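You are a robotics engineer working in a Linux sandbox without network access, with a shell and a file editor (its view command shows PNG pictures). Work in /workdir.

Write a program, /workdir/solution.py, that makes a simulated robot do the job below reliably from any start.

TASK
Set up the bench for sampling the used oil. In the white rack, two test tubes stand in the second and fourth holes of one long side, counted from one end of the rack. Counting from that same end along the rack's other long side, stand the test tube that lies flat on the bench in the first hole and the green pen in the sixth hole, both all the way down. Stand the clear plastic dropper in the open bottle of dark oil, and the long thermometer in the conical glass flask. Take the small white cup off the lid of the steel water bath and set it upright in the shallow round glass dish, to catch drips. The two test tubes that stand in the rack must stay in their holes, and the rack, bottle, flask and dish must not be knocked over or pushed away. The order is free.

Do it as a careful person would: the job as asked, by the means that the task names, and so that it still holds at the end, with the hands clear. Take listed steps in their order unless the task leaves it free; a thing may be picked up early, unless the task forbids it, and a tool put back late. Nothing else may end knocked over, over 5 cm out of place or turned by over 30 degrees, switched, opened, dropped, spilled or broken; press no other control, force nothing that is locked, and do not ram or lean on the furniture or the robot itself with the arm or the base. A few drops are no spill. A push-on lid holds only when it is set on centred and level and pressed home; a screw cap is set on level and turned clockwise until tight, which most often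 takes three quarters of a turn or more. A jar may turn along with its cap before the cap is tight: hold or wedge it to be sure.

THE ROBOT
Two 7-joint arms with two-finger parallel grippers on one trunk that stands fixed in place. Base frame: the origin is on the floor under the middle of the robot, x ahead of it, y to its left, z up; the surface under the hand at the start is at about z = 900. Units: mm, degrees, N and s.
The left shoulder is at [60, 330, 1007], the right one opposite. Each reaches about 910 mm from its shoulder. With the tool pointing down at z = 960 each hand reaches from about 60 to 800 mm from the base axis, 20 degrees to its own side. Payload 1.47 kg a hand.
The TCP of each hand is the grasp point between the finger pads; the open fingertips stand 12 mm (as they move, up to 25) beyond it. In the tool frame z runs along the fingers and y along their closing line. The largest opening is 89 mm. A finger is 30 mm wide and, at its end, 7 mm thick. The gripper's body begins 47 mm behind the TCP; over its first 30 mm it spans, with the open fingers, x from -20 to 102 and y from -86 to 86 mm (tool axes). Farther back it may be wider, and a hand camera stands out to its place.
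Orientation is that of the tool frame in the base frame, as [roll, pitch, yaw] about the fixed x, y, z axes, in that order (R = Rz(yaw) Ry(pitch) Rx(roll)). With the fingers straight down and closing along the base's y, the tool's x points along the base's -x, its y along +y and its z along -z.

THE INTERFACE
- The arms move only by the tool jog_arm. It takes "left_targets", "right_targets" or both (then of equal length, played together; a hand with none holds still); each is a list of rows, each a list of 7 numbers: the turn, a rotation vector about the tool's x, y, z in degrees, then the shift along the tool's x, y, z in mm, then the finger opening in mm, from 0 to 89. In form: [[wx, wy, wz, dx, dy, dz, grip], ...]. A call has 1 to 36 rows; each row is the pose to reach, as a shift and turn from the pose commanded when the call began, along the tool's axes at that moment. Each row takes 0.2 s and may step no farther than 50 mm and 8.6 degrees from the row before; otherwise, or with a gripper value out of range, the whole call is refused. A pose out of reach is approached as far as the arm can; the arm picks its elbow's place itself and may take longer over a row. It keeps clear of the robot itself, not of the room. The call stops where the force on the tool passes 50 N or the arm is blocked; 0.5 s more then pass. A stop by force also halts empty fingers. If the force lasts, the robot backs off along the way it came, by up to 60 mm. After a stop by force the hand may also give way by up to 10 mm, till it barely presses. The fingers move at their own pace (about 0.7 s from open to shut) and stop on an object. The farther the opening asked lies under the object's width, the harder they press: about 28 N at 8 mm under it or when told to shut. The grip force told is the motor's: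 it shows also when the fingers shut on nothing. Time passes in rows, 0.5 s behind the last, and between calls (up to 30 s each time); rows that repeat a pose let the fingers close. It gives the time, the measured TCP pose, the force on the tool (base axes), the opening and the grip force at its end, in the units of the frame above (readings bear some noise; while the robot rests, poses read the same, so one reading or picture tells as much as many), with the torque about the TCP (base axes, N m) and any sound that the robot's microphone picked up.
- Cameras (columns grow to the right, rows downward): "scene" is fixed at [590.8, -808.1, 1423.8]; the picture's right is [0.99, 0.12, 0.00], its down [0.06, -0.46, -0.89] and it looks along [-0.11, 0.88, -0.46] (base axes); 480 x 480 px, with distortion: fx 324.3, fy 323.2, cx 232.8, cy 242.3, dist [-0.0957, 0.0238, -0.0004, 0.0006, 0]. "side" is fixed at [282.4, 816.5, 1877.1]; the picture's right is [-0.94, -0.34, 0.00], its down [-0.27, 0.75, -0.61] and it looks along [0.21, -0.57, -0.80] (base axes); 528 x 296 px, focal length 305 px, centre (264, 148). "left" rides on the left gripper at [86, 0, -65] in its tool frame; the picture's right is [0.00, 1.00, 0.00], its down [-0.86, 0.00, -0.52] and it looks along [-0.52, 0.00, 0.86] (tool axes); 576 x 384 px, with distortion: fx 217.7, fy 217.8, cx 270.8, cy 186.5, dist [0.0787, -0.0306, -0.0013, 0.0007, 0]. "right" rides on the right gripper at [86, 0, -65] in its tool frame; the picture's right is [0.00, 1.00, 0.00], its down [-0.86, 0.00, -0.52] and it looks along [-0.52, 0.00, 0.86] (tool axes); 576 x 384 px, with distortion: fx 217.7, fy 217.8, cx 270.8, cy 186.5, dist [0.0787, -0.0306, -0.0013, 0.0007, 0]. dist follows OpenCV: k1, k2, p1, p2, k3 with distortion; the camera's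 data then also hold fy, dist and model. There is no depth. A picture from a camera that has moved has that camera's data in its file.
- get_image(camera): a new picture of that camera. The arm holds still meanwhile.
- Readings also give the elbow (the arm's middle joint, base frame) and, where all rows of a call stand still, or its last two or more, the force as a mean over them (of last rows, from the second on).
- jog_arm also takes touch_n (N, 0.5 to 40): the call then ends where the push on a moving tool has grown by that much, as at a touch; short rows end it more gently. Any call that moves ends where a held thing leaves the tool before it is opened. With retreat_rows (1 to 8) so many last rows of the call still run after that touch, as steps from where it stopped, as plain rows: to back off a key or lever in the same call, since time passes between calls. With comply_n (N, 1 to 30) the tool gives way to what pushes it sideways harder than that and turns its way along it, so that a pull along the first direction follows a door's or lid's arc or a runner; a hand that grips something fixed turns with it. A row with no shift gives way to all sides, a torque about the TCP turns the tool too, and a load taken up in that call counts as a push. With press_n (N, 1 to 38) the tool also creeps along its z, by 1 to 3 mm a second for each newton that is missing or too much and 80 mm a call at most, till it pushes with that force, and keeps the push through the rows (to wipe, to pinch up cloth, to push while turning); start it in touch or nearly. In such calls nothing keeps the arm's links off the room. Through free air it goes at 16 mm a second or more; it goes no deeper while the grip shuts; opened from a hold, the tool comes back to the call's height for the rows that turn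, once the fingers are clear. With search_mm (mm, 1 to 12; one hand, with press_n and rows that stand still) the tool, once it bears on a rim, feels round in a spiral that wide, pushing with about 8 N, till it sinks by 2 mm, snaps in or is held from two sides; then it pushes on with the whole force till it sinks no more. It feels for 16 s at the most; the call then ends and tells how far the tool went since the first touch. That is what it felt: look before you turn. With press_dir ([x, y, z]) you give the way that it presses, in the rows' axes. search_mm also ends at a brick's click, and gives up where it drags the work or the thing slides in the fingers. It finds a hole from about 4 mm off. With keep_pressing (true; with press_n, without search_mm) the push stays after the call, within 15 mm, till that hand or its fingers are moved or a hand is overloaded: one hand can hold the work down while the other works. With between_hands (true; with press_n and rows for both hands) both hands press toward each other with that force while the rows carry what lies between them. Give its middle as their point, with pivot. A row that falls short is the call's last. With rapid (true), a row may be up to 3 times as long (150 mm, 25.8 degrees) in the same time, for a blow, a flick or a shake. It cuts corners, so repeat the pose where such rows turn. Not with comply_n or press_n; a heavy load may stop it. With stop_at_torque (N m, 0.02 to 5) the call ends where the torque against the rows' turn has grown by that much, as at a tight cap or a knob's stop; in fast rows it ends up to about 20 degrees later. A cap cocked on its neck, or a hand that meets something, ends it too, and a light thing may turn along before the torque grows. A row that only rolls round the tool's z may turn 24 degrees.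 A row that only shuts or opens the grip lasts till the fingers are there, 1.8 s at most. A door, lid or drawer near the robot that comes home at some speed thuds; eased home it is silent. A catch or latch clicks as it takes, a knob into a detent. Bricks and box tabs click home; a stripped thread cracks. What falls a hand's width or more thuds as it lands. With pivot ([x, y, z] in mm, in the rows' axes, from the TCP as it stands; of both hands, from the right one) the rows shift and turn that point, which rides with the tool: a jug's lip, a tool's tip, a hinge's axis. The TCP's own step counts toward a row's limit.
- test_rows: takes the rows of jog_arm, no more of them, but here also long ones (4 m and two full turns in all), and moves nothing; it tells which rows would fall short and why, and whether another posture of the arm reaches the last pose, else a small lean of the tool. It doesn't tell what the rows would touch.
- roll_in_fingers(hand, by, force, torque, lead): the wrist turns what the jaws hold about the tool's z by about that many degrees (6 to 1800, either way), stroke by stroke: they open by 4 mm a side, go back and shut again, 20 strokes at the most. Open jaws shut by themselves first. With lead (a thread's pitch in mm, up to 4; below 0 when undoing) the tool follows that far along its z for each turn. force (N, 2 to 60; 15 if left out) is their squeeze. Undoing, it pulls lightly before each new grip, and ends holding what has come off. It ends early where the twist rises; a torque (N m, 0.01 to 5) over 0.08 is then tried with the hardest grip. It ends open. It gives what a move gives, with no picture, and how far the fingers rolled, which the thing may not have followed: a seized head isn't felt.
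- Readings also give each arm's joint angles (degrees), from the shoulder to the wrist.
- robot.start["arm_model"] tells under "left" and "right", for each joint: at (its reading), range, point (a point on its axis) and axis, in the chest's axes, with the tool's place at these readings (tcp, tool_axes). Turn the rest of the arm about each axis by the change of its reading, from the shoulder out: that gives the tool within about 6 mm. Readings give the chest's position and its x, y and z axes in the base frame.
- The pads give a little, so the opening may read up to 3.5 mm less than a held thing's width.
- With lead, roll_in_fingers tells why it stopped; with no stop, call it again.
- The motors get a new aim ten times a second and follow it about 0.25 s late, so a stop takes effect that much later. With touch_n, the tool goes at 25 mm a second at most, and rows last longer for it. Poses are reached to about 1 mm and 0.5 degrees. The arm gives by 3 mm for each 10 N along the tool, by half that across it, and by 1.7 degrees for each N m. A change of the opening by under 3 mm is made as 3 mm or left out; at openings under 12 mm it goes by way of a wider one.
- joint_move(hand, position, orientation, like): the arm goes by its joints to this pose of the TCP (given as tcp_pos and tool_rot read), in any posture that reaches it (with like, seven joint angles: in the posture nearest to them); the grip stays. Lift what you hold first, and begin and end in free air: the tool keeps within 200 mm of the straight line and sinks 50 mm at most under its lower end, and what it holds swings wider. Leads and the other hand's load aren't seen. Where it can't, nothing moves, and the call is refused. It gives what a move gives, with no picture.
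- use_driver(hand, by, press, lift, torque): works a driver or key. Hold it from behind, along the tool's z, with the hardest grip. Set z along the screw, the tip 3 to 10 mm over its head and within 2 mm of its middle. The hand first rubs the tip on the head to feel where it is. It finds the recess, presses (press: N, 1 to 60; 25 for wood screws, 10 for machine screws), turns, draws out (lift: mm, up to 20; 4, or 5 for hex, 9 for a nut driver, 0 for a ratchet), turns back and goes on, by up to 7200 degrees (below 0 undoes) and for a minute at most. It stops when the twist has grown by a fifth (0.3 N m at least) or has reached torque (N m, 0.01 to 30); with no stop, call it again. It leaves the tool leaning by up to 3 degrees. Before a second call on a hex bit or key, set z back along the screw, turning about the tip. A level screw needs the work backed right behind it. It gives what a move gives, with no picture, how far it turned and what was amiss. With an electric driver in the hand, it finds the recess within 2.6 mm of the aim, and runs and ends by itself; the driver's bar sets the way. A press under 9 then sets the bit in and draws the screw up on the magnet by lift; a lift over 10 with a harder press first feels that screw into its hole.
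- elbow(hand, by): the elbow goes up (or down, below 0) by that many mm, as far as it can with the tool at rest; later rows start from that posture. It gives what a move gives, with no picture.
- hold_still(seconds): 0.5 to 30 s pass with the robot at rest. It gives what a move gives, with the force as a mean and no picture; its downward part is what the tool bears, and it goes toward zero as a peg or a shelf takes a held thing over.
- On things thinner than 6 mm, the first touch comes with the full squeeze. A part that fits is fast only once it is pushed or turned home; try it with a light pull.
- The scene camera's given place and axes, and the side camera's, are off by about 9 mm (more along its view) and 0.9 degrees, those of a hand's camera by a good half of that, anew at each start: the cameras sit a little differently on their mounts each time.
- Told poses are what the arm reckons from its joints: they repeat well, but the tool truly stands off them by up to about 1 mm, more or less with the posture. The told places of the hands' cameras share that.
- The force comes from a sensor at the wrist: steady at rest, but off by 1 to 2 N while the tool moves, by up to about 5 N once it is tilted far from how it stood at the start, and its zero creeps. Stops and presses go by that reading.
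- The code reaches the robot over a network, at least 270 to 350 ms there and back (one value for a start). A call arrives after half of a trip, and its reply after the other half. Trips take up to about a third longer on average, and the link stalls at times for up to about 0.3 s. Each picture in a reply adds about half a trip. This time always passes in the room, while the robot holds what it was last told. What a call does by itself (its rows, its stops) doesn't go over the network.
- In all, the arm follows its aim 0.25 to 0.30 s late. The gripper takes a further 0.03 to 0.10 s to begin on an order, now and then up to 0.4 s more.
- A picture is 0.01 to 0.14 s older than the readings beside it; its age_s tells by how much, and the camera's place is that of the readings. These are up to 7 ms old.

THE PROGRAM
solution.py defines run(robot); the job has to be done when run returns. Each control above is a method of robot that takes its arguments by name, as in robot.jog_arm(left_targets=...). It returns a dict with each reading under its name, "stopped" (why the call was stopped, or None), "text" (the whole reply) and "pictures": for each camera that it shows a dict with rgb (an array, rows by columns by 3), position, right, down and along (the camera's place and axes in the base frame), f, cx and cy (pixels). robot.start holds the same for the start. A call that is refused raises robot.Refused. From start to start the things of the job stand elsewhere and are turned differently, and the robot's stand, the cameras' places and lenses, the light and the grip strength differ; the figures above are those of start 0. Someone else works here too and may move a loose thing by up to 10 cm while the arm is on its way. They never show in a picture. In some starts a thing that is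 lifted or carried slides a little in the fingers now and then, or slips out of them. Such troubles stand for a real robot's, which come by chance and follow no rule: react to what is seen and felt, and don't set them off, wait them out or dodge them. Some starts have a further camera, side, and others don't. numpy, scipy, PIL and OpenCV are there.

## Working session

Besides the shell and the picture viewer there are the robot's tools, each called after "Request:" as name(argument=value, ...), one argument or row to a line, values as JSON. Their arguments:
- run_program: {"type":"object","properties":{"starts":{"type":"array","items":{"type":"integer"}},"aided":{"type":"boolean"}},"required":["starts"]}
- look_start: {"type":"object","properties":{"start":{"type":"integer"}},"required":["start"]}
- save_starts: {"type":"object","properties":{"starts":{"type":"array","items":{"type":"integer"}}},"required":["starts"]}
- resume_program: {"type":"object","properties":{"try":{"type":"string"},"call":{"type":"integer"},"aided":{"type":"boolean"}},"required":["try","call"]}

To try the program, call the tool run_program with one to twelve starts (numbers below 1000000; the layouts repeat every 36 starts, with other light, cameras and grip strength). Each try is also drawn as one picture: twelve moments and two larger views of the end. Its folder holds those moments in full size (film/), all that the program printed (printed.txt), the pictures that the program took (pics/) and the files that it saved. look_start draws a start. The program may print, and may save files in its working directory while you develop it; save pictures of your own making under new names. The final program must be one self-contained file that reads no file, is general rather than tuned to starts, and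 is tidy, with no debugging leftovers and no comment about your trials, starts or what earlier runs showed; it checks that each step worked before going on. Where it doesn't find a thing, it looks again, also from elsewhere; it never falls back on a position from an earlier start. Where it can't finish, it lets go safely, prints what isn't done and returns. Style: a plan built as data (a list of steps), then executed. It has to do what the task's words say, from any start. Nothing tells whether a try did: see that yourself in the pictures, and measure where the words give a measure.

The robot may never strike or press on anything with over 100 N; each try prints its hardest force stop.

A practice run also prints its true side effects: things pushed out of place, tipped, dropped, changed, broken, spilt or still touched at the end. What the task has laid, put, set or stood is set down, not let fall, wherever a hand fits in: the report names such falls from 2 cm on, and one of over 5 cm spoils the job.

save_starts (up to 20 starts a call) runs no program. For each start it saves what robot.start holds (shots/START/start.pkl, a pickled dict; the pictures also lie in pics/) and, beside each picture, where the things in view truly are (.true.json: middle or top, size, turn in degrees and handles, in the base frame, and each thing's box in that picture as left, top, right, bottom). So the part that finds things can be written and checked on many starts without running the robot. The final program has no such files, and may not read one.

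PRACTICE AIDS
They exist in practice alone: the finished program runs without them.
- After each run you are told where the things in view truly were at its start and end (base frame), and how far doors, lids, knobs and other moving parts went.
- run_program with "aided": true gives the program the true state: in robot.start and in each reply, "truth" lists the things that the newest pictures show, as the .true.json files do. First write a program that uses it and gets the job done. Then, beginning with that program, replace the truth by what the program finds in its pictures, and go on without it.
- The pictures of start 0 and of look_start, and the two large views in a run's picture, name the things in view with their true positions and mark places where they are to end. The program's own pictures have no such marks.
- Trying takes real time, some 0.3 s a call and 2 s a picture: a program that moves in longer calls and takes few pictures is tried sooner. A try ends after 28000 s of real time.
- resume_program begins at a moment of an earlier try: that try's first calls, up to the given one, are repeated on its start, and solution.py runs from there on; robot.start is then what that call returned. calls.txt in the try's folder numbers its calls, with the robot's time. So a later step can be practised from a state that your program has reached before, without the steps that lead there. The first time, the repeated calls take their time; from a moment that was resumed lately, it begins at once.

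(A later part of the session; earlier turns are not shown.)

```bash
cd /workdir; cat parts/p3_view.py parts/p4_calib.py parts/p5_things.py
```

```text
# ---------------------------------------------------------------- pictures

BENCH_Z = 900.0


class Mount:
    """Where a hand camera sits in the tool frame; it starts as told and is refined on the fingers and the rack."""

    def __init__(self, told):
        self.told, self.change = told, np.zeros(6)
        self.fingers, self.sightings = None, []

    def matrix(self, change=None):
        change = self.change if change is None else change
        return self.told @ pose(Rotation.from_rotvec(change[3:], degrees=True).as_matrix(), change[:3])


def picture_pose(picture):
    axes = np.stack([picture['right'], picture['down'], picture['along']], 1)
    return pose(Rotation.from_matrix(axes).as_matrix(), picture['position'])


class View:
    """A picture with its camera; that of a hand is placed by the tool's pose and the mount."""

    def __init__(self, picture, hand=None, tool=None, mount=None, opening=89.0, load=None):
        self.rgb = np.asarray(picture['rgb'])
        self.hand, self.tool, self.mount, self.opening, self.load = hand, tool, mount, opening, load
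        self.told = picture_pose(picture)
        self.focal = np.array([picture['f'], picture.get('fy', picture['f'])])
        self.centre = np.array([picture['cx'], picture['cy']])
        self.dist = np.array(picture.get('dist', np.zeros(5)), float)
        self.layers = {}

    @property
    def camera(self):
        return self.told if self.hand is None else self.tool @ self.mount.matrix()

    @property
    def eye(self):
        return self.camera[:3, 3]

    def project(self, points, camera=None):
        """Pixels of points (..., 3); far outside the picture for what lies behind or beside the camera."""
        camera = self.camera if camera is None else camera
        p = (points - camera[:3, 3]) @ camera[:3, :3]
        depth = np.maximum(p[..., 2], 1e-3)
        x, y = p[..., 0] / depth, p[..., 1] / depth
        r2 = np.minimum(x * x + y * y, 2.8)
        k1, k2, p1, p2, k3 = self.dist
        scale = 1 + r2 * (k1 + r2 * (k2 + r2 * k3))
        u = x * scale + 2 * p1 * x * y + p2 * (r2 + 2 * x * x)
        v = y * scale + 2 * p2 * x * y + p1 * (r2 + 2 * y * y)
        pixels = np.stack([u, v], -1) * self.focal + self.centre
        pixels[(r2 >= 2.8) | (p[..., 2] < 1)] = -1000.0
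        return pixels

    def rays(self, pixels):
        """Directions in the camera's frame, with a depth of one."""
        lens = np.array([[self.focal[0], 0, self.centre[0]], [0, self.focal[1], self.centre[1]], [0, 0, 1]])
        flat = cv2.undistortPoints(np.asarray(pixels, float).reshape(-1, 1, 2), lens, self.dist)[:, 0]
        return np.c_[flat, np.ones(len(flat))]

    def layer(self, name):
        if name not in self.layers:
            self.layers[name] = getattr(self, 'make_' + name)()
        return self.layers[name]

    def make_colour(self):
        return np.log(self.rgb.astype(np.float32) + 12)

    def make_light(self):
        return np.log(self.layer('grey') + 12)

    def make_slope(self):
        return np.dstack(slopes(blur(self.layer('light'), 1.2))[::-1])

    def make_green(self):
        return self.layer('colour') @ np.float32([-0.5, 1, -0.5])

    def make_warm(self):
        return self.layer('colour') @ np.float32([1, 0, -1])

    def make_grey(self):
        return self.rgb.astype(np.float32) @ np.float32([0.3, 0.5, 0.2])

    def make_clear(self):
        """One where the picture shows the room, zero on the hand's own gripper and at the border."""
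        clear = np.zeros(self.rgb.shape[:2], np.uint8)
        clear[2:-2, 2:-2] = 1
        if self.hand is not None:
            half, tip = self.opening / 2, fingertip(self.opening)
            boxes = [((-25, -55, -150), (25, 55, -45))]
            for side in (-1, 1):
                boxes += [((-16, side * (half - 1), tip + 1), (16, side * (half + 8), tip - 60)),
                          ((-16, side * half, tip - 12), (16, side * (half + 16), tip - 60)),
                          ((-18, side * (half + 2), tip - 42), (18, side * (half + 30), -60)),
                          ((-10, side * (half + 10), -32), (10, side * (63 + 0.55 * half), -60))]
            if self.load is not None:
                boxes += [(bead[:3] - bead[3], bead[:3] + bead[3]) for bead in self.load]
            slack = 1.0
            for a, b in boxes:
                low, high = np.minimum(a, b) - slack, np.maximum(a, b) + slack
                solid = np.stack(np.meshgrid(*np.linspace(low, high, 7).T), -1).reshape(-1, 3)
                pixels = self.project(solid, self.mount.matrix())
                pixels = pixels[pixels[:, 0] > -900]
                if len(pixels) > 2:
                    cv2.fillConvexPoly(clear, cv2.convexHull(pixels.astype(np.int32)), 0)
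        return clear.astype(np.float32)

    def read(self, name, pixels):
        """A layer's values at pixels (..., 2)."""
        shape = pixels.shape[:-1]
        flat = pixels.reshape(-1, 2).astype(np.float32)
        padded = np.zeros((-(-len(flat) // 1024) * 1024, 2), np.float32)
        padded[:len(flat)] = flat
        border = cv2.BORDER_CONSTANT if name == 'clear' else cv2.BORDER_REPLICATE
        values = cv2.remap(self.layer(name), padded.reshape(-1, 1024, 2), None, cv2.INTER_LINEAR, borderMode=border)
        return values.reshape(-1, *values.shape[2:])[:len(flat)].reshape(shape + values.shape[2:])

    def sees(self, points):
        return self.read('clear', self.project(np.asarray(points, float))) > 0.99

    def grain(self, points):
        """How many mm a pixel spans at these points."""
        return np.linalg.norm(points - self.eye, axis=-1) / self.focal[0]

    def worth(self, points, coarsest):
        """From one where level details show sharply, to zero where a pixel spans the coarsest mm."""
        steep = (self.eye[2] - points[..., 2]) / np.linalg.norm(points - self.eye, axis=-1)
        span = self.grain(points) / np.sqrt(np.maximum(steep, 0.01))
        return np.float32(np.clip((1 - span / coarsest) / 0.55, 0, 1))

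    def screened(self, points, screens):
        """Which of the points are hidden by one of these solids."""
        rise = np.maximum(self.eye[2] - points[..., 2:], 1.0)
        hidden = np.zeros(points.shape[:-1], bool)
        for height in (3, 25, 50, 75, 105, 135, 170, 220, 280) if screens else ():
            on_ray = points + (self.eye - points) * np.minimum(height / rise, 0.9)
            for solid in screens:
                hidden |= solid.distance(on_ray) < 3
        return hidden


class Patch:
    """A level grid of points, onto which pictures are laid."""

    def __init__(self, centre, size, step, yaw=0.0):
        self.step, self.yaw = step, yaw
        self.axes = np.array([heading(yaw), heading(yaw + 90.0)])
        self.shape = tuple(int(n) for n in np.ceil(np.broadcast_to(size, 2) / step))
        self.origin = np.array(centre, float) - (np.array(self.shape) - 1) / 2 * step @ self.axes
        self.points = self.at(np.stack(np.indices(self.shape), -1))

    def at(self, index):
        return self.origin + np.asarray(index, float) * self.step @ self.axes

    def lay(self, view, name, screens=()):
        """The layer as it falls on the grid, and where the view covers the grid."""
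        pixels = view.project(self.points)
        cover = view.read('clear', pixels) > 0.99
        skip = max(1, int(8 / self.step))
        hidden = view.screened(self.points[::skip, ::skip], screens)
        cover &= ~hidden.repeat(skip, 0).repeat(skip, 1)[:self.shape[0], :self.shape[1]]
        return view.read(name, pixels), cover.astype(np.float32)

    def ahead(self, image, offset):
        """For each place, the image's value at this offset from it."""
        di, dj = self.axes @ offset / self.step
        return cv2.warpAffine(image, np.array([[1, 0, -dj], [0, 1, -di]]), image.shape[::-1])

    def mean_along(self, image, span):
        """For each place, the image's mean over a line of this span with its middle there."""
        image = (self.ahead(image, span / 4) + self.ahead(image, -span / 4)) / 2
        return image if np.linalg.norm(span) < 3.5 * self.step else self.mean_along(image, span / 2)

    def highest(self, image, border):
        """Where the image is highest, leaving out a border of that many mm, and its value there."""
        n = max(int(border / self.step), 1)
        inner = image[n:-n, n:-n]
        i, j = np.add(np.unravel_index(inner.argmax(), inner.shape), n)
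        index = i - 1 + summit(image[i - 1:i + 2, j])[0], j - 1 + summit(image[i, j - 1:j + 2])[0]
        return self.at(index), float(image[i, j])


def blur(image, sigma):
    return cv2.GaussianBlur(image, (0, 0), sigma)


def correlate(image, kernel):
    return cv2.filter2D(image, -1, np.float32(kernel), borderType=cv2.BORDER_CONSTANT)


def slopes(image):
    return cv2.Sobel(image, -1, 0, 1, scale=0.125), cv2.Sobel(image, -1, 1, 0, scale=0.125)


def peaks(score, count, spacing):
    """Indices of the highest local maxima."""
    score, found = score.copy(), []
    for _ in range(count):
        i, j = np.unravel_index(np.argmax(score), score.shape)
        found.append((int(i), int(j)))
        cv2.circle(score, (int(j), int(i)), int(spacing), -1e9, -1)
    return found


def summit(values):
    """Place of the maximum along the last axis, between samples, and its height."""
    i = np.clip(values.argmax(-1), 1, values.shape[-1] - 2)[..., None]
    a, b, c = (np.take_along_axis(values, i + k, -1)[..., 0] for k in (-1, 0, 1))
    return i[..., 0] + np.clip(0.5 * (a - c) / np.minimum(a - 2 * b + c, -1e-9), -1, 1), b


def onto_level(rays, camera, z):
    """Where rays of a camera meet the level z."""
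    d = rays @ camera[:3, :3].T
    return camera[:3, 3] + d * ((z - camera[2, 3]) / d[:, 2])[:, None]


class Trace:
    """Edges (bright toward the outward side) or dark lines, looked for across a curve as a view shows it."""

    def __init__(self, view, points, tangents, outward, reach, kind, camera=None, layer='grey', sigma=0.8):
        self.view = view
        start = view.project(points, camera)
        along = unit(view.project(points + 0.2 * tangents, camera) - start)
        self.normal = along[:, ::-1] * [1, -1]
        self.normal *= np.sign(((view.project(points + 0.2 * outward, camera) - start) * self.normal).sum(1))[:, None]
        steps = np.arange(-reach - 3.0, reach + 3.01, 0.5)
        line = start[:, None] + steps[:, None] * self.normal[:, None]
        profile = np.mean([view.read(layer, line + k * along[:, None]) for k in (-1, 0, 1)], 0)
        response = ndimage.gaussian_filter1d(profile, 2 * sigma, axis=1, order=1 if kind == 'edge' else 2)
        where, self.strength = summit(response[:, 6:-6] * (1 - 0.4 * (steps[6:-6] / reach) ** 2))
        self.pixels = start + (0.5 * where - reach)[:, None] * self.normal
        self.seen = view.read('clear', self.pixels) > 0.99

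    def misses(self, points, camera=None):
        """By how many pixels the curve lies outward of what was found."""
        return ((self.view.project(points, camera) - self.pixels) * self.normal).sum(1)


def circle(count):
    """Outward and tangent directions round a level circle."""
    angles = np.arange(count) * 360.0 / count
    return heading(angles), heading(angles + 90)
# ---------------------------------------------------------------- the rack, and the hand cameras' true places

RACK_TOP = 975.0
RACK_SIZE = (192.0, 68.0)
HOLE_LEVEL = 973.5  # the middle of the top plate
HOLE_RADIUS = 9.5
HOLES = np.array([[30.0 * (k - 2.5), side * 16.0, 0.0] for side in (-1, 1) for k in range(6)])


def finger_outline():
    """Points on the outline of the open fingers, with tangents and outward directions (tool frame)."""
    inner, outer, tip = 44.35, 51.0, 12.2
    edges = (((14.3, inner + 1.5, tip), (14.3, outer - 1.5, tip), (0, 0, 1), 4),
             ((12, inner, tip), (-12, inner, tip), (0, -1, 0.5), 12),
             ((-15, inner, tip - 5), (-15, inner, tip - 36), (0, -1, 0), 14),
             ((15, outer, tip - 3), (15, outer, tip - 20), (0, 1, 0), 10))
    rows = [(p * flip, unit(np.subtract(b, a)) * flip, np.array(out) * flip)
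            for flip in (np.array([1, 1, 1]), np.array([1, -1, 1])) for a, b, out, n in edges
            for p in np.linspace(a, b, n)]
    return [np.array(column) for column in zip(*rows)]


def fit_mount_to_fingers(view):
    """Finds the camera's shift on its mount from how the open fingers show in a picture."""
    points, tangents, outward = finger_outline()
    mount, best = view.mount, np.zeros(3)
    for span, step, pixels in (((14, 14, 28), 2.0, 3.0), ((3, 3, 5), 0.7, 1.5)):
        shifts = np.stack(np.meshgrid(*[np.arange(-s, s + 0.1, step) for s in span]), -1).reshape(-1, 3) + best
        camera = mount.matrix(np.zeros(6))
        normal = Trace(view, points, tangents, outward, 2, 'edge', camera).normal
        at = view.project(points - (shifts @ camera[:3, :3].T)[:, None], camera)
        bright, dark = view.read('light', at + pixels * normal), view.read('light', at - pixels * normal)
        best = shifts[np.clip(bright - dark, -0.3, 0.7).mean(1).argmax()]
    mount.change = np.r_[best, 0, 0, 0]
    mount.fingers = Trace(view, points, tangents, outward, 3, 'edge', mount.matrix())
    refit_mounts([mount])


def refit_mounts(mounts):
    """Fits the mounts to the fingers' outlines and to all sightings of the rack's holes.

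    Gives the rack's frame for each run of sightings."""
    outline = finger_outline()[0]
    runs = {}
    for mount in mounts:
        for run, frame, _, _, _ in mount.sightings:
            runs.setdefault(run, frame)

    def frames(x):
        moves = x[7 * len(mounts):].reshape(-1, 3)
        return {run: frame @ pose(turn(UP, m[2]), [m[0], m[1], 0]) for (run, frame), m in zip(runs.items(), moves)}

    def hole_misses(x):
        racks = frames(x)
        return [((view.project(apply(racks[run], HOLES), view.tool @ mount.matrix(x[7 * k:7 * k + 6])) - pixels)
                 * good[:, None]).ravel()
                for k, mount in enumerate(mounts) for run, _, view, pixels, good in mount.sightings]

    def misses(x):
        out = hole_misses(x)
        for k, mount in enumerate(mounts):
            change, spread = x[7 * k:7 * k + 6], x[7 * k + 6]
            weight = 0.4 * np.clip(mount.fingers.strength / 8, 0, 1)
            out += [(mount.fingers.misses(outline, mount.matrix(change)) + spread) * weight,
                    change / [30, 30, 30, 1, 1, 1] * (0.5 if mount.sightings else 3.0), [spread * 0.3]]
        return np.concatenate(out)

    start = np.concatenate([np.r_[mount.change, 0] for mount in mounts] + [np.zeros(3 * len(runs))])
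    x = least_squares(misses, start, loss='soft_l1', f_scale=0.4, diff_step=None, x_scale='jac').x
    for k, mount in enumerate(mounts):
        mount.change = x[7 * k:7 * k + 6]
    return frames(x)


def hole_map(patch, view):
    """How much each place of the patch looks like a hole in a bright plate, and how much the view counts there."""
    light, cover = patch.lay(view, 'light')
    di, dj = slopes(blur(light, 0.8 / patch.step))
    size = np.hypot(di, dj) + 0.012 * patch.step
    n = int(HOLE_RADIUS / patch.step) + 3
    i, j = np.indices((2 * n + 1, 2 * n + 1)) - n
    r = np.maximum(np.hypot(i, j), 1e-6)
    ring = np.exp(-0.5 * ((r * patch.step - HOLE_RADIUS + 0.5) / 1.3) ** 2)
    ring /= ring.sum()
    score = correlate(di / size * cover, ring * i / r) + correlate(dj / size * cover, ring * j / r)
    worth = view.worth(patch.points, 2.8)
    return score * worth, correlate(cover, ring) * worth


def search_rack(views, centre, size, yaws):
    """The best place and turn of the twelve holes about the centre: the rack's frame and its score."""
    patch = Patch(np.r_[centre[:2], HOLE_LEVEL], size + 240, 1.5 if size < 400 else 2.5)
    maps = [hole_map(patch, view) for view in views]
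    holes = sum(m[0] for m in maps) / (sum(m[1] for m in maps) + 0.15)
    beyond = np.array([[end * 105.0, side * 16.0, 0] for end in (-1, 1) for side in (-1, 1)])
    best = (-1.0, None)
    for yaw in yaws:
        total = sum(weight * patch.ahead(holes, turn(UP, yaw) @ point)
                    for points, weight in ((HOLES, 1.0), (beyond, -0.5)) for point in points)
        place, score = patch.highest(total / 12, 120)
        best = max(best, (score, pose(turn(UP, yaw), place)), key=lambda b: b[0])
    return best[1], best[0]


def sight_holes(view, frame):
    """Pixels of the holes' middles in a view, given the rack's frame to a few mm, and which are sure."""
    outward, tangents = circle(28)
    middles = apply(frame, HOLES)
    good = np.zeros(12, bool)
    for k, middle in enumerate(middles):
        for reach in (4.0, 2.0):
            pixels = max(1.5, reach / view.grain(middle))
            trace = Trace(view, middle + HOLE_RADIUS * outward, tangents, outward, pixels, 'edge', layer='light')
            found = onto_level(view.rays(trace.pixels), view.camera, HOLE_LEVEL) - middle
            off = np.linalg.norm(found, axis=1) - HOLE_RADIUS
            weight = np.clip(trace.strength / 0.008, 0, 1) * trace.seen
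            design, fit = np.c_[outward[:, :2], np.ones(28)], np.zeros(3)
            for _ in range(6):
                w = weight / (1 + ((off - design @ fit) / 0.7) ** 2)
                fit = np.linalg.solve(design.T @ (w[:, None] * design) + np.diag([0.05, 0.05, 1]), design.T @ (w * off))
            middle += [fit[0], fit[1], 0]
        good[k] = w.sum() > 14 and trace.seen.mean() > 0.9
    return view.project(middles), good
# ---------------------------------------------------------------- the furniture and the things

# The fixed furniture, in the frame of the bench (x away from its front edge, y to the left), which is found at each start.
BENCH_EDGE = 319.0
BATH = ((455, 297, 900), (920, 720, 1187))
FURNITURE_BOXES = {
    'bench': [((BENCH_EDGE - 9, -760, 780), (1300, 1600, 900))],
    'bath': [BATH],
    'centrifuge': [((575, -690, 900), (900, -395, 1082))],
    'others': [((690, 330, 1187), (890, 510, 1370)),
               ((900, -800, 1430), (1300, 1600, 1520)), ((1100, -800, 900), (1300, 1600, 1450)),
               ((310, 770, 900), (570, 945, 1005)), ((630, 775, 900), (900, 960, 1700)),
               ((310, 1080, 900), (1200, 1600, 1700))],
}
FURNITURE_RODS = (
    ((545, 650, 1187), (545, 646, 1222), 6), ((545, 646, 1222), (545, 502, 1222), 7),
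    ((545, 502, 1222), (545, 498, 1187), 6),
    ((556, 752, 1288), (600, 754, 1288), 16), ((604, 754, 1280), (608, 754, 1560), 17),
    ((604, 760, 1275), (625, 830, 1160), 22), ((603, 758, 1102), (680, 840, 1110), 12),
    ((608, 754, 1410), (600, 1200, 1480), 25),
    ((705, 453, 1307), (655, 361, 1302), 14), ((655, 361, 1302), (700, 340, 1187), 16),
    ((740, 330, 1310), (860, 190, 1050), 25), ((860, 190, 1050), (960, 100, 1050), 25),
    ((960, 100, 1050), (1060, 20, 1250), 25),
)
LID_Z = 1187.0


def furniture(bench):
    """The furniture's solids by name, for the bench's frame."""
    solids = {name: [Box(bench, *box) for box in boxes] for name, boxes in FURNITURE_BOXES.items()}
    solids['others'] += [Capsule(*apply(bench, [a, b]), radius) for a, b, radius in FURNITURE_RODS]
    return solids


@dataclass(frozen=True)
class RodKind:
    length: float
    radius: float       # where it is gripped
    height: float       # of its axis, as it lies
    grips: tuple        # places to grip, measured from the end that goes down; the best first
    pitches: tuple      # how far the hand may lean toward the upper end as it grips
    back: float         # how far the hand draws back after letting go


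RODS = {
    'test tube': RodKind(150.0, 8.0, 8.2, (122, 110), (0, 15, 30, -12, 45, 58), 45.0),
    'pen': RodKind(142.0, 6.0, 5.0, (114, 104), (0, 12, 25, -10, 45, 58), 45.0),
    'dropper': RodKind(155.0, 6.5, 6.5, (137,), (0, 12, 25, -10, 45), 55.0),
    'thermometer': RodKind(300.0, 5.5, 5.4, (195, 175, 220, 255), (0, 12, -10, 24), 100.0),
}


@dataclass(frozen=True)
class VesselKind:
    rim_z: float
    rim_radius: float
    floor_z: float
    outline: tuple      # (radius, top) of the columns that hold it


VESSELS = {
    'bottle': VesselKind(1033.0, 15.0, 903.5, ((32, 1010), (19, 1033))),
    'flask': VesselKind(1045.0, 17.0, 903.5, ((43, 940), (34, 975), (24, 1005), (19, 1045))),
    'dish': VesselKind(914.0, 43.5, 904.5, ((44, 914),)),
}
CUP_HEIGHT, CUP_RADIUS = 21.0, 15.0
TUBE_TOP = 1054.0
RACK_FLOOR = 904.0

GOAL_HOLE = {'test tube': 1, 'pen': 6}
MOUTH_STEP = {'rack': 6.0, 'bottle': 9.0, 'flask': 9.0}  # about the play that a rod has in each mouth
SEARCH_ORDER = ('pen', 'thermometer', 'dropper', 'test tube')  # the plainest first


@dataclass
class Rod:
    """A rod's place: the end that goes down, and the direction from there to the other end."""
    foot: np.ndarray
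    axis: np.ndarray

    def at(self, distance):
        return self.foot + np.multiply.outer(distance, self.axis)

    def moved(self, frame):
        return Rod(apply(frame, self.foot), frame[:3, :3] @ self.axis)

    def turned(self, grip, degrees):
        """A held rod, turned about the fingers' closing line where it is gripped."""
        axis = turn([0, 1, 0], degrees) @ self.axis
        return Rod(self.at(grip) - grip * axis, axis)


def rod_spheres(name, rod):
    return beads(rod.foot, rod.at(RODS[name].length), RODS[name].radius + 3, spacing=1.5)


@dataclass
class Rack:
    """The rack's frame at the level of its holes, and which of them hold the standing tubes."""
    frame: np.ndarray
    side: int

    def hole(self, number, with_tubes):
        return apply(self.frame, [30.0 * (number - 3.5), 16.0 * self.side * (1 if with_tubes else -1), 0])


def middle_of(name, place):
    if name in RODS:
        return place.at(RODS[name].length / 2)
    return place.frame[:3, 3] if name == 'rack' else place


class Bench:
    """What is known of the bench and of where the things on it are."""

    def __init__(self, frame):
        self.reframe(frame)
        self.places = {}            # where each thing is
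        self.stood = {}             # what has been put into what
        self.lost = {}              # about where a thing that is missing was last
        self.found_again = set()    # things that a second search found where they were thought to be
        self.unseen = [self.tall_things()]

    def reframe(self, frame):
        self.frame, self.furniture = frame, furniture(frame)

    def local(self, points):
        return apply(np.linalg.inv(self.frame), points)

    def tall_things(self):
        """The room that things not yet found may take up."""
        return Box(self.frame, (BENCH_EDGE + 90, -480, 880), (1000, 300, TUBE_TOP))

    def mouth(self, name, into):
        """The middle of the opening that a thing goes into, and the level of the floor under it."""
        if into == 'rack':
            return self.places['rack'].hole(GOAL_HOLE[name], False), RACK_FLOOR
        return np.r_[self.places[into][:2], VESSELS[into].rim_z], VESSELS[into].floor_z

    def solids(self, without=()):
        named = dict(self.furniture, unseen=self.unseen)
        for name, place in self.places.items():
            if name in RODS:
                named[name] = [Capsule(place.foot, place.at(RODS[name].length), RODS[name].radius + 1)]
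            elif name in VESSELS:
                named[name] = [Column(place, radius, top) for radius, top in VESSELS[name].outline]
            elif name == 'cup':
                named[name] = [Capsule(place - 10 * UP, place - 9 * UP, CUP_RADIUS + 2)]
            else:
                half = np.array([*RACK_SIZE, 0]) / 2
                named[name] = [Box(place.frame, -half - 74 * UP, half + 2 * UP)]
                named['standing tubes'] = [Column(place.hole(k, True), 17.0, TUBE_TOP) for k in (2, 4)]
        for name, into in self.stood.items():
            if name in RODS and into in self.places:
                mouth, floor = self.mouth(name, into)
                top = floor + RODS[name].length
                named[name] = [Column(mouth, {'rack': 16.0, 'bottle': 22.0, 'flask': 80.0}[into], top + 2)]
        return [solid for name, solids in named.items() if name not in without for solid in solids]

    def screens(self, names):
        """What a camera cannot see through: the apparatus, and those of the named things that have been found."""
        things = self.solids([n for n in (*self.furniture, *self.places, *self.stood, 'unseen', 'standing tubes') if n not in names])
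        return self.furniture['bath'] + self.furniture['centrifuge'] + things

    def screens_for(self, name):
        """What may hide a thing or be taken for it; for a rod, that includes the edge of the bench."""
        edge = [Box(self.frame, (-900, -1500, 890), (BENCH_EDGE + 1, 1500, 912))] if name in RODS else []
        return edge + self.screens([n for n in ('rack', 'bottle', 'dish', 'pen', 'thermometer', 'dropper') if n != name])
```

```bash
cd /workdir; cat parts/p6_ways.py parts/p7_arms.py parts/p81_bench.py
```

```text
# ---------------------------------------------------------------- ways for the hand: (cost, corners, details)

TIP = fingertip(20.0)
FINGER_HALF_WIDTH = 15.0
TIP_ROOM = 0.8
HOVER = 165.0
CARRY_Z = 1082.0  # the lowest part of a carried thing stays above this, over all that stands on the bench


def clear_ways(ways, solids, opening, least, ample=25.0, load=None):
    """The ways on which the hand keeps clear of the solids, with a tight pass added to their cost."""
    spheres = hand_spheres(opening) if load is None else np.concatenate([hand_spheres(opening), load])
    kept = []
    for cost, corners, *rest in ways:
        if gap(placed(np.array(corners), spheres), solids).min() > least:
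            room = gap(placed(np.array(along(corners, 12.0)), spheres), solids).min()
            if room > least:
                kept.append((cost + 0.8 * max(ample - room, 0.0), corners, *rest))
    return kept


@dataclass(frozen=True)
class Grasp:
    """How a lying rod is taken: where, leaning how far toward its upper end and to its side, and the camera's side."""
    grip: float
    pitch: float = 0.0
    camera_at_foot: bool = False
    roll: float = 0.0

    def opening(self, name):
        return 2 * RODS[name].radius + (12.0 if self.roll else 20.0)

    def tool(self, rod, opening):
        """The pose at which the fingers, at this opening, stand astride the rod just clear of the bench."""
        flat = unit(rod.axis * [1, 1, 0])
        c, s = np.cos(np.radians(self.pitch)), np.sin(np.radians(self.pitch))
        z, x = -c * UP - s * flat, c * flat - s * UP
        rotation = turn(flat, self.roll) @ tool_axes(-x if self.camera_at_foot else x, z)
        down = turn(flat, self.roll) @ -UP
        tips = rod.at(self.grip)
        lowest = tips[2] - abs(rotation[2, 0]) * FINGER_HALF_WIDTH - abs(rotation[2, 1]) * (opening / 2 + 6)
        return pose(rotation, tips + down * (BENCH_Z + TIP_ROOM - lowest) / down[2] - TIP * rotation[:, 2])

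    def held(self, name, rod):
        """The rod in the tool frame, once gripped."""
        return rod.moved(np.linalg.inv(self.tool(rod, 2 * RODS[name].radius + 4)))


def lying(name, middle, direction):
    kind, axis = RODS[name], heading(float(direction))
    return Rod(np.r_[middle[:2], BENCH_Z + kind.height] - axis * kind.length / 2, axis)


def standing_grasps(name):
    """Grasps from which a rod can be stood up, with their costs, the cheapest first."""
    kind = RODS[name]
    grasps = [(2.0 * k + abs(pitch) / 4 + (pitch < 0) * 3, Grasp(grip, pitch, pitch > 35))
              for k, grip in enumerate(kind.grips) for pitch in kind.pitches]
    if name == 'thermometer':
        grasps += [(6.0 + k, Grasp(grip, 0, True)) for k, grip in enumerate(kind.grips[2:])]
    return sorted(grasps, key=lambda g: g[0])


def shifting_grasps(name):
    """Grasps that serve to lay a rod down elsewhere."""
    kind = RODS[name]
    parts = (0.85, 0.72, 0.5, 0.35) if name == 'dropper' else (0.5, 0.3, 0.7, 0.16, 0.84)
    pitches = (0, 15, -15) if name == 'thermometer' else (0, 20, -20, 42, -42)
    rolls = {'test tube': (0, 10, -10), 'pen': (0, 6, -6), 'dropper': (0, 7, -7), 'thermometer': (0, 6, -6)}[name]
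    grasps = [(3.0 * k ** 0.5 + abs(pitch) / 4 + abs(roll), Grasp(part * kind.length, pitch, side, roll))
              for k, part in enumerate(parts) for pitch in pitches for roll in rolls for side in (False, True)]
    return sorted(grasps, key=lambda g: g[0])


def release_opening(name):
    return 2 * RODS[name].radius + (30.0 if name == 'thermometer' else 13.0)


def grasp_ways(bench, hand, name, rod, grasp):
    """Ways down to a lying rod."""
    opening = grasp.opening(name)
    tool = grasp.tool(rod, opening)
    solids = bench.solids((name, 'bench'))
    if (gap(placed(tool[None], BODY_SPHERES), bench.furniture['bench']) < 8
            or gap(placed(tool[None], hand_spheres(opening)), solids) < 3):
        return []
    inward = unit((SHOULDER[hand] - tool[:3, 3]) * [1, 1, 0])
    low = shifted(tool, 30 * UP)
    ways = [(cost, [shifted(tool, rise * UP + pull * inward), low, tool], grasp)
            for cost, rise, pull in ((0, HOVER, 0), (2, HOVER, 45), (3, HOVER - 45, 0), (5, HOVER - 45, 60), (8, HOVER, 110))]
    load = rod_spheres(name, grasp.held(name, rod))
    ways = [way for way in ways if gap(placed(np.array(along(way[1][:2])), load), solids).min() > 0]
    return clear_ways(ways, solids, opening, 3.0, 15.0)


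def free_spots(bench, name):
    """Places to lay a rod down, well on the bench and clear of all else, with their costs, the cheapest first."""
    kind, solids = RODS[name], bench.solids((name, 'bench'))
    now, yaw = bench.places.get(name), bearing(bench.frame[:3, 0])
    spots = [lying(name, apply(bench.frame, [x, y, 0]), yaw + direction)
             for x, y, direction in product(range(360, 661, 50), range(-420, 421, 60), range(0, 360, 30))]
    lines = np.array([spot.at(np.linspace(0, kind.length, 9)) for spot in spots])
    room = gap(np.concatenate([lines, np.full(lines.shape[:2] + (1,), kind.radius)], 2), solids)
    inland = bench.local(lines)[..., 0].min(1) - BENCH_EDGE
    cost = 0.1 * np.maximum(70 - room, 0) + 0.15 * np.maximum(90 - inland, 0)
    if now is not None:
        cost += np.linalg.norm(lines[:, 4] - now.at(kind.length / 2), axis=1) / 70
    return [(cost[i], spots[i]) for i in np.argsort(cost) if room[i] > 22 and inland[i] > 35]


def upright(held, azimuth, lean=0.0):
    """The tool's rotation that stands a held rod up, the fingers toward the azimuth, and the rod's direction."""
    ahead = heading(float(azimuth))
    axis = UP * np.cos(np.radians(lean)) - ahead * np.sin(np.radians(lean))
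    ahead = unit(ahead - axis * (ahead @ axis))
    fingers = unit(UP - held.axis * held.axis[2])
    return tool_axes(axis, ahead) @ tool_axes(held.axis, fingers).T, axis


def insertion(bench, name, into, held, azimuth, lean):
    """The tool's poses above the mouth, as far down as rod and rim allow, and drawn back; and the fall left."""
    mouth, floor = bench.mouth(name, into)
    rotation, axis = upright(held, azimuth, lean)
    above, down = (pose(rotation, mouth + axis * (z - mouth[2]) / axis[2] - rotation @ held.foot)
                   for z in (CARRY_Z, floor))
    corners = apply(down, [[x, 0, TIP] for x in (-FINGER_HALF_WIDTH, FINGER_HALF_WIDTH)])
    fall = max(mouth[2] + 3.0 - corners[:, 2].min(), 0.0)
    down = shifted(down, fall * axis)
    away = unit(heading(float(azimuth)) * [1, 1, 0] + UP * min(rotation[2, 2], 0.0))
    return above, down, shifted(down, -RODS[name].back * away), fall


def insertion_ways(bench, hand, name, into, held):
    mouth = bench.mouth(name, into)[0]
    straight = bearing(mouth - SHOULDER[hand])
    ways = []
    for lean in (0.0, 10.0) if into == 'flask' else (0.0,):
        for off in range(-108, 109, 12):
            above, down, back, fall = insertion(bench, name, into, held, straight + off, lean)
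            if fall < 12:
                corners = [above, down, back, shifted(back, 60 * UP)]
                ways.append((abs(off) / 25 + lean / 2 + fall / 2, corners, (straight + off, lean)))
    load, solids = rod_spheres(name, held), bench.solids((name,))
    ways = [way for way in ways if gap(placed(way[1][1][None], BODY_SPHERES), solids) > 4
            and gap(placed(way[1][0][None], load), solids) > 10]
    return clear_ways(ways, bench.solids((name, into)), release_opening(name), 4.0, 20.0)


CUP_IN_HAND = np.array([0.0, 0.0, TIP - 10.0])  # the middle of the cup's rim, in the tool frame
CUP_OPENING = 44.0


def cup_grasp(rim, azimuth, tilt):
    """The tool's pose with the pads at the cup's rim, the fingers leaning by tilt toward the azimuth."""
    c, s = np.cos(np.radians(tilt)), np.sin(np.radians(tilt))
    rotation = tool_axes(c * heading(azimuth) + s * UP, s * heading(azimuth) - c * UP)
    return pose(rotation, rim - rotation @ CUP_IN_HAND)


def cup_ways(bench, rim, tilt, floor):
    """Ways down to the cup's place and back, for one tilt of the fingers; floor names what it stands on."""
    ways = []
    for azimuth in range(0, 360, 15):
        grasp = cup_grasp(rim, azimuth, tilt)
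        lifted = shifted(grasp, 45 * UP)
        away = shifted(lifted, max(CARRY_Z - rim[2] - 20, 20) * UP - 30 * grasp[:3, 2])
        ways.append((abs(tilt) / 8, [away, lifted, grasp], (azimuth, tilt)))
    ground = bench.solids([n for n in (*bench.places, *bench.furniture, 'standing tubes') if n not in floor])
    ground = [s for s in ground if not isinstance(s, Column)]
    ways = [w for w in ways if gap(placed(w[1][2][None], hand_spheres(CUP_OPENING)), ground) > 0]
    return clear_ways(ways, bench.solids(('cup', *floor)), CUP_OPENING, 3.0, 15.0)


def view_pose(mount, target, distance, azimuth, lean, aside=0.0):
    """The tool's pose for a look at the target toward the azimuth, leaning that far from straight down.

    The target shows a little above the picture's middle, and so many degrees to the side of it."""
    sight = heading(float(azimuth)) * np.sin(np.radians(lean)) - UP * np.cos(np.radians(lean))
    right = heading(azimuth - 90.0)
    axes = np.stack([right, np.cross(sight, right), sight], 1) @ turn([1, 0, 0], -6.0) @ turn([0, 1, 0], aside)
    return pose(axes, target - distance * sight) @ np.linalg.inv(mount.matrix())


def view_ways(bench, mount, hand, target, distance, opening=89.0, load=None, unlike=(), without=(), least_lean=0):
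    """Poses for a look at the target, as steep and as near as may be, and not from where the eyes in unlike were."""
    solids = bench.solids()
    screens = bench.solids(without)
    straight = bearing(target - SHOULDER[hand])
    ways = []
    for farther, lean, off, aside in product((0, 50, 120), (0, 15, 30, 45, 58), range(-150, 181, 30),
                                             (0,) if load is None else (-22, 22)):
        tool = view_pose(mount, target, distance + farther, straight + off, lean, aside)
        eye = apply(tool, mount.matrix()[:3, 3])
        cost = farther / 9 + ((lean - least_lean) / 12) ** 2 + abs(off) / 45 + max(least_lean - lean, 0)
        cost += sum(max(0.0, 28 - 0.2 * np.linalg.norm(eye - other)) for other in unlike)
        ways.append((cost, [tool], eye))
    spheres = hand_spheres(opening) if load is None else np.concatenate([hand_spheres(opening), load])
    room = gap(placed(np.array([way[1][0] for way in ways]), spheres), solids)
    lines = np.linspace(target, [way[2] for way in ways], 14)[2:].swapaxes(0, 1)
    hidden = gap(np.concatenate([lines, np.full(lines.shape[:2] + (1,), 8.0)], 2), screens) < 0
    return [(cost + 0.4 * max(45 - r, 0), *rest) for (cost, *rest), r, h in zip(ways, room, hidden) if r > 22 and not h]


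def survey_points(bench):
    """Points all over the free bench, at the level of what lies there and at that of the rims."""
    points = apply(bench.frame, list(product(range(335, 990, 45), range(-540, 640, 45), (905, 1041))))
    room = gap(np.c_[points, np.zeros(len(points))][:, None], bench.screens(()))
    reach = np.min([np.linalg.norm(points - shoulder, axis=1) for shoulder in SHOULDER.values()], 0)
    behind = (bench.local(points)[:, :2] > [900, 300]).all(1)
    return points[(room > 25) & (reach < 950) & ~behind]


def coverage(view, points, screens):
    return view.worth(points, 3.0) * view.sees(points) * ~view.screened(points, screens)


def survey_ways(bench, view, points):
    """Poses from which a hand's camera, like that of this view, could look over the bench, with what each covers."""
    yaw, solids, screens = bearing(bench.frame[:3, 0]), bench.solids(), bench.screens(())
    tools = np.array([view_pose(view.mount, apply(bench.frame, [x, y, BENCH_Z]), distance, yaw + azimuth, lean)
                      for x, y in product(range(380, 981, 150), range(-380, 521, 150))
                      for distance, lean in ((330, 0), (390, 0), (360, 25), (440, 25), (500, 45))
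                      for azimuth in range(0, 360, 45)])
    wrists = tools[:, :3, 3] - 250 * tools[:, :3, 2]
    usable = (np.linalg.norm(wrists - SHOULDER[view.hand], axis=1) < 700) & (gap(placed(tools, hand_spheres(89.0)), solids) > 35)
    imagined = copy(view)
    ways = []
    for imagined.tool in tools[usable]:
        ways.append((imagined.tool, coverage(imagined, points, screens)))
    return ways
# ---------------------------------------------------------------- the robot

class Setback(Exception):
    """Something did not go as planned; the step may be tried again."""


class Dropped(Setback):
    """What the hand held has left it."""


class Arms:
    """The robot's calls, in terms of poses and postures."""

    def __init__(self, robot):
        self.robot, self.readings = robot, robot.start
        self.opening = {hand: 89.0 for hand in HANDS}
        self.load = {hand: None for hand in HANDS}
        self.rng = np.random.default_rng(0)
        pictures = robot.start['pictures']
        self.mounts = {hand: Mount(np.linalg.inv(self.tool(hand)) @ picture_pose(pictures[hand])) for hand in HANDS}
        self.start_views = [self.view(camera, picture) for camera, picture in pictures.items()]

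    def tool(self, hand):
        rotation = Rotation.from_euler('xyz', self.readings[hand + '_tool_rot'], degrees=True)
        return pose(rotation.as_matrix(), self.readings[hand + '_tcp_pos'])

    def joints(self, hand):
        return np.array(self.readings[hand + '_joint angles'], float)

    def width(self, hand):
        return self.readings[hand + '_gripper_width']

    def force(self, hand):
        return np.array(self.readings[hand + '_wrist_force'], float)

    def spheres(self, hand, joints=None):
        """The whole arm, as it stands or in another posture."""
        links, tools = arm_spheres(hand, (self.joints(hand) if joints is None else joints)[None])
        parts = [hand_spheres(self.opening[hand])] + ([] if self.load[hand] is None else [self.load[hand]])
        return np.concatenate([links[0], placed(tools, np.concatenate(parts))[0]])

    def view(self, camera, picture):
        if camera not in HANDS:
            return View(picture)
        return View(picture, camera, self.tool(camera), self.mounts[camera], self.width(camera), self.load[camera])

    def look(self, camera):
        return self.view(camera, self.robot.get_image(camera=camera)['pictures'][camera])

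    def call(self, control, **arguments):
        """Gives why the call was stopped, or None."""
        self.readings = getattr(self.robot, control)(**arguments)
        return self.readings['stopped']

    def jog(self, hand, tools, openings=None, **options):
        """Plays the poses as rows; gives why it was stopped, or None."""
        openings = [self.opening[hand]] * len(tools) if openings is None else openings
        for first in range(0, len(tools), 36):
            inverse = np.linalg.inv(self.tool(hand))
            rows = [[*Rotation.from_matrix(step[:3, :3]).as_rotvec(degrees=True), *step[:3, 3], opening]
                    for step, opening in zip(inverse @ np.array(tools[first:first + 36]), openings[first:])]
            stopped = self.call('jog_arm', **{hand + '_targets': np.array(rows, float).tolist()}, **options)
            self.opening[hand] = rows[-1][6]
            if stopped:
                return stopped
        return None

    def glide(self, hand, corners, mm=25.0, opening=None):
        """Straight ways through free air."""
        if opening is not None:
            self.opening[hand] = opening
        self.expect_no_stop(hand, self.jog(hand, along([self.tool(hand), *corners], mm)[1:]))
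        if pose_gap(self.tool(hand), corners[-1])[0] > 6:
            raise Setback('the arm fell short')

    def feel(self, hand, goal, force=3.0):
        """Goes slowly toward the goal until something is touched; tells whether it was."""
        stopped = self.jog(hand, between(self.tool(hand), goal, 3.0), touch_n=force)
        if stopped and 'as much as was asked' not in stopped:
            self.expect_no_stop(hand, stopped)
        return bool(stopped)

    def grip(self, hand, opening):
        self.jog(hand, [self.tool(hand)], [opening])
        return self.width(hand)

    def expect_no_stop(self, hand, stopped):
        if stopped:
            raise (Setback if 'force' in stopped or self.load[hand] is None else Dropped)(stopped)

    def travel(self, hand, space, goal):
        """Goes to a posture by the joints, round all that is known to be in the way; tells whether it got there."""
        for _ in range(4):
            if sweep(goal - self.joints(hand)) < 8:
                return True
            route = space.route(self.joints(hand), goal, self.rng)
            if route is None:
                break
            if all(self.hop(hand, q) for a, b in zip([self.joints(hand)] + route, route) for q in hops(hand, a, b)):
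                return True
        return False

    def hop(self, hand, goal):
        """One move by the joints; tells whether the arm came to about that posture."""
        tool = link_frames(hand, goal)[7]
        with warnings.catch_warnings():
            warnings.simplefilter('ignore')
            angles = Rotation.from_matrix(tool[:3, :3]).as_euler('xyz', degrees=True)
        try:
            stopped = self.call('joint_move', hand=hand, position=tool[:3, 3].tolist(), orientation=angles.tolist(),
                                like=goal.tolist())
        except self.robot.Refused:
            way = link_frames(hand, np.linspace(self.joints(hand), goal, 9))[1:, 7]
            stopped = self.jog(hand, along([self.tool(hand), *way], 40.0, 8.0)[1:])
        self.expect_no_stop(hand, stopped)
        elbows = link_frames(hand, np.array([self.joints(hand), goal]))[:, 3, :3, 3]
        return np.linalg.norm(elbows[0] - elbows[1]) < 30 and np.abs(self.joints(hand) - goal)[3:].max() < 20


def hops(hand, a, b):
    """Postures from a (left out) to b, so near each other that the tool goes about straight between them."""
    path = link_frames(hand, np.linspace(a, b, 9))[:, 7, :3, 3]
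    bulge = np.linalg.norm(path - np.linspace(path[0], path[-1], 9), axis=1).max()
    sag = min(path[0, 2], path[-1, 2]) - path[:, 2].min()
    if bulge < 90 and sag < 25 and np.abs(b - a).max() < 130:
        return [b]
    return hops(hand, a, (a + b) / 2) + hops(hand, (a + b) / 2, b)
# ---------------------------------------------------------------- finding the bench

# Dark lines of the furniture (bench frame): from, to, and the way to the brighter ground beside them.
FOOT_LINES = (((480, 297, 906), (880, 297, 906), (0, -16, 0)), ((620, -410, 904), (860, -410, 904), (0, 16, 0)))
LANDMARKS = (*FOOT_LINES, ((340, -756, 896), (560, -756, 896), (0, 10, 0)),
             ((335, 885, 930), (540, 830, 930), (0, -90, 0)), ((587, -565, 1066), (587, -500, 1066), (16, 0, 0)),
             *(((355, y, 300), (355, y, 800), (-25, side, 0)) for y in (520, -705) for side in (-45, 45)))
BATH_EDGES = (((460, 300, 912), (900, 300, 912)), ((455, 297, 1180), (900, 297, 1180)), ((458, 300, 912), (458, 300, 1180)),
              ((898, 299, 912), (898, 299, 1180)), ((455, 297, 1180), (455, 720, 1180)), ((455, 722, 1180), (655, 722, 1180)))


def furniture_line(frames, start, end):
    points = placed(frames, np.linspace([*start, 0], [*end, 0], 16))[..., :3]
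    return points, unit(points[:, -1:] - points[:, :1])


def line_contrast(view, frames, start, end, beside):
    """How much darker than its side a line of the furniture shows, for each of the bench's frames (n, 4, 4)."""
    points, tangents = furniture_line(frames, start, end)
    across = unit(np.cross(tangents, view.eye - points))
    across *= np.sign(across @ frames[0, :3, :3] @ beside)[..., None] * np.linalg.norm(beside)
    dark, bright = view.project(points), view.project(points + across)
    contrast = np.clip(view.read('light', bright) - view.read('light', dark), -0.25, 0.4)
    hidden = start[2] < 800 and apply(np.linalg.inv(frames[0]), view.eye)[0] > BENCH_EDGE - 20
    return (contrast * view.read('clear', dark) * view.read('clear', bright)).mean(1) * (not hidden)


def edge_evidence(view, points, tangents):
    """How clearly a picture has edges at these points and along these directions, from -1 to 1."""
    pixels = view.project(points)
    run = unit(view.project(points + tangents) - pixels)
    slope = view.read('slope', pixels)
    across, lengthwise = slope[..., 0] * run[..., 1] - slope[..., 1] * run[..., 0], (slope * run).sum(-1)
    return (np.abs(across) - np.abs(lengthwise)) / (np.linalg.norm(slope, axis=-1) + 0.015) * view.read('clear', pixels)


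def front_edge(views):
    """The turn and the distance of the longest straight step from dark to bright at the bench's level."""
    patch = Patch((300, 0, BENCH_Z), (1300, 1700), 5.0)
    di = dj = 0.0
    for view in views:
        light, cover = patch.lay(view, 'light')
        a, b = slopes(blur(light, 1.5))
        worth = cv2.erode(cover, np.ones((7, 7))) / (np.hypot(a, b) + 0.06) * (1.0 if view.hand else 0.3)
        di, dj = di + a * worth, dj + b * worth
    flat, best = patch.points[..., :2].reshape(-1, 2), (-np.inf, 0, 0)
    for yaw in np.arange(-70.0, 70.1, 0.25):
        inward, lengthwise = heading(yaw)[:2], heading(yaw + 90)[:2]
        votes = (di * inward[0] + dj * inward[1] - np.abs(di * lengthwise[0] + dj * lengthwise[1])).ravel()
        sums = np.histogram(flat @ inward, 140, (0, 700), weights=votes)[0]
        where, height = summit(ndimage.gaussian_filter1d(sums, 1.0))
        best = max(best, (height, yaw, 5 * where + 2.5))
    return best[1:]


def find_bench(views, earlier=None):
    """The bench's frame: its front edge gives the turn and the distance, the landmarks the place along it.

    With an earlier finding, it is only refined."""
    yaw, distance = front_edge(views)
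    rotation = turn(UP, yaw)
    if earlier is None:
        shifts = np.arange(-700.0, 700.0, 4.0)
    else:
        shifts = (apply(earlier, [600, 0, 0]) @ rotation)[1] + np.arange(-30.0, 30.0, 2.0)
    frames = np.array([pose(rotation, rotation @ [distance - BENCH_EDGE, y, 0]) for y in shifts])
    votes = sum(line_contrast(view, frames, *line) for view in views if view.hand for line in LANDMARKS)
    if earlier is None:
        edges = sum(edge_evidence(view, *furniture_line(frames, *edge)).mean(1) for view in views for edge in BATH_EDGES)
        votes += 0.4 * ndimage.gaussian_filter1d(edges, 4.0)
    return frames[ndimage.gaussian_filter1d(votes, 1.5).argmax()]
```

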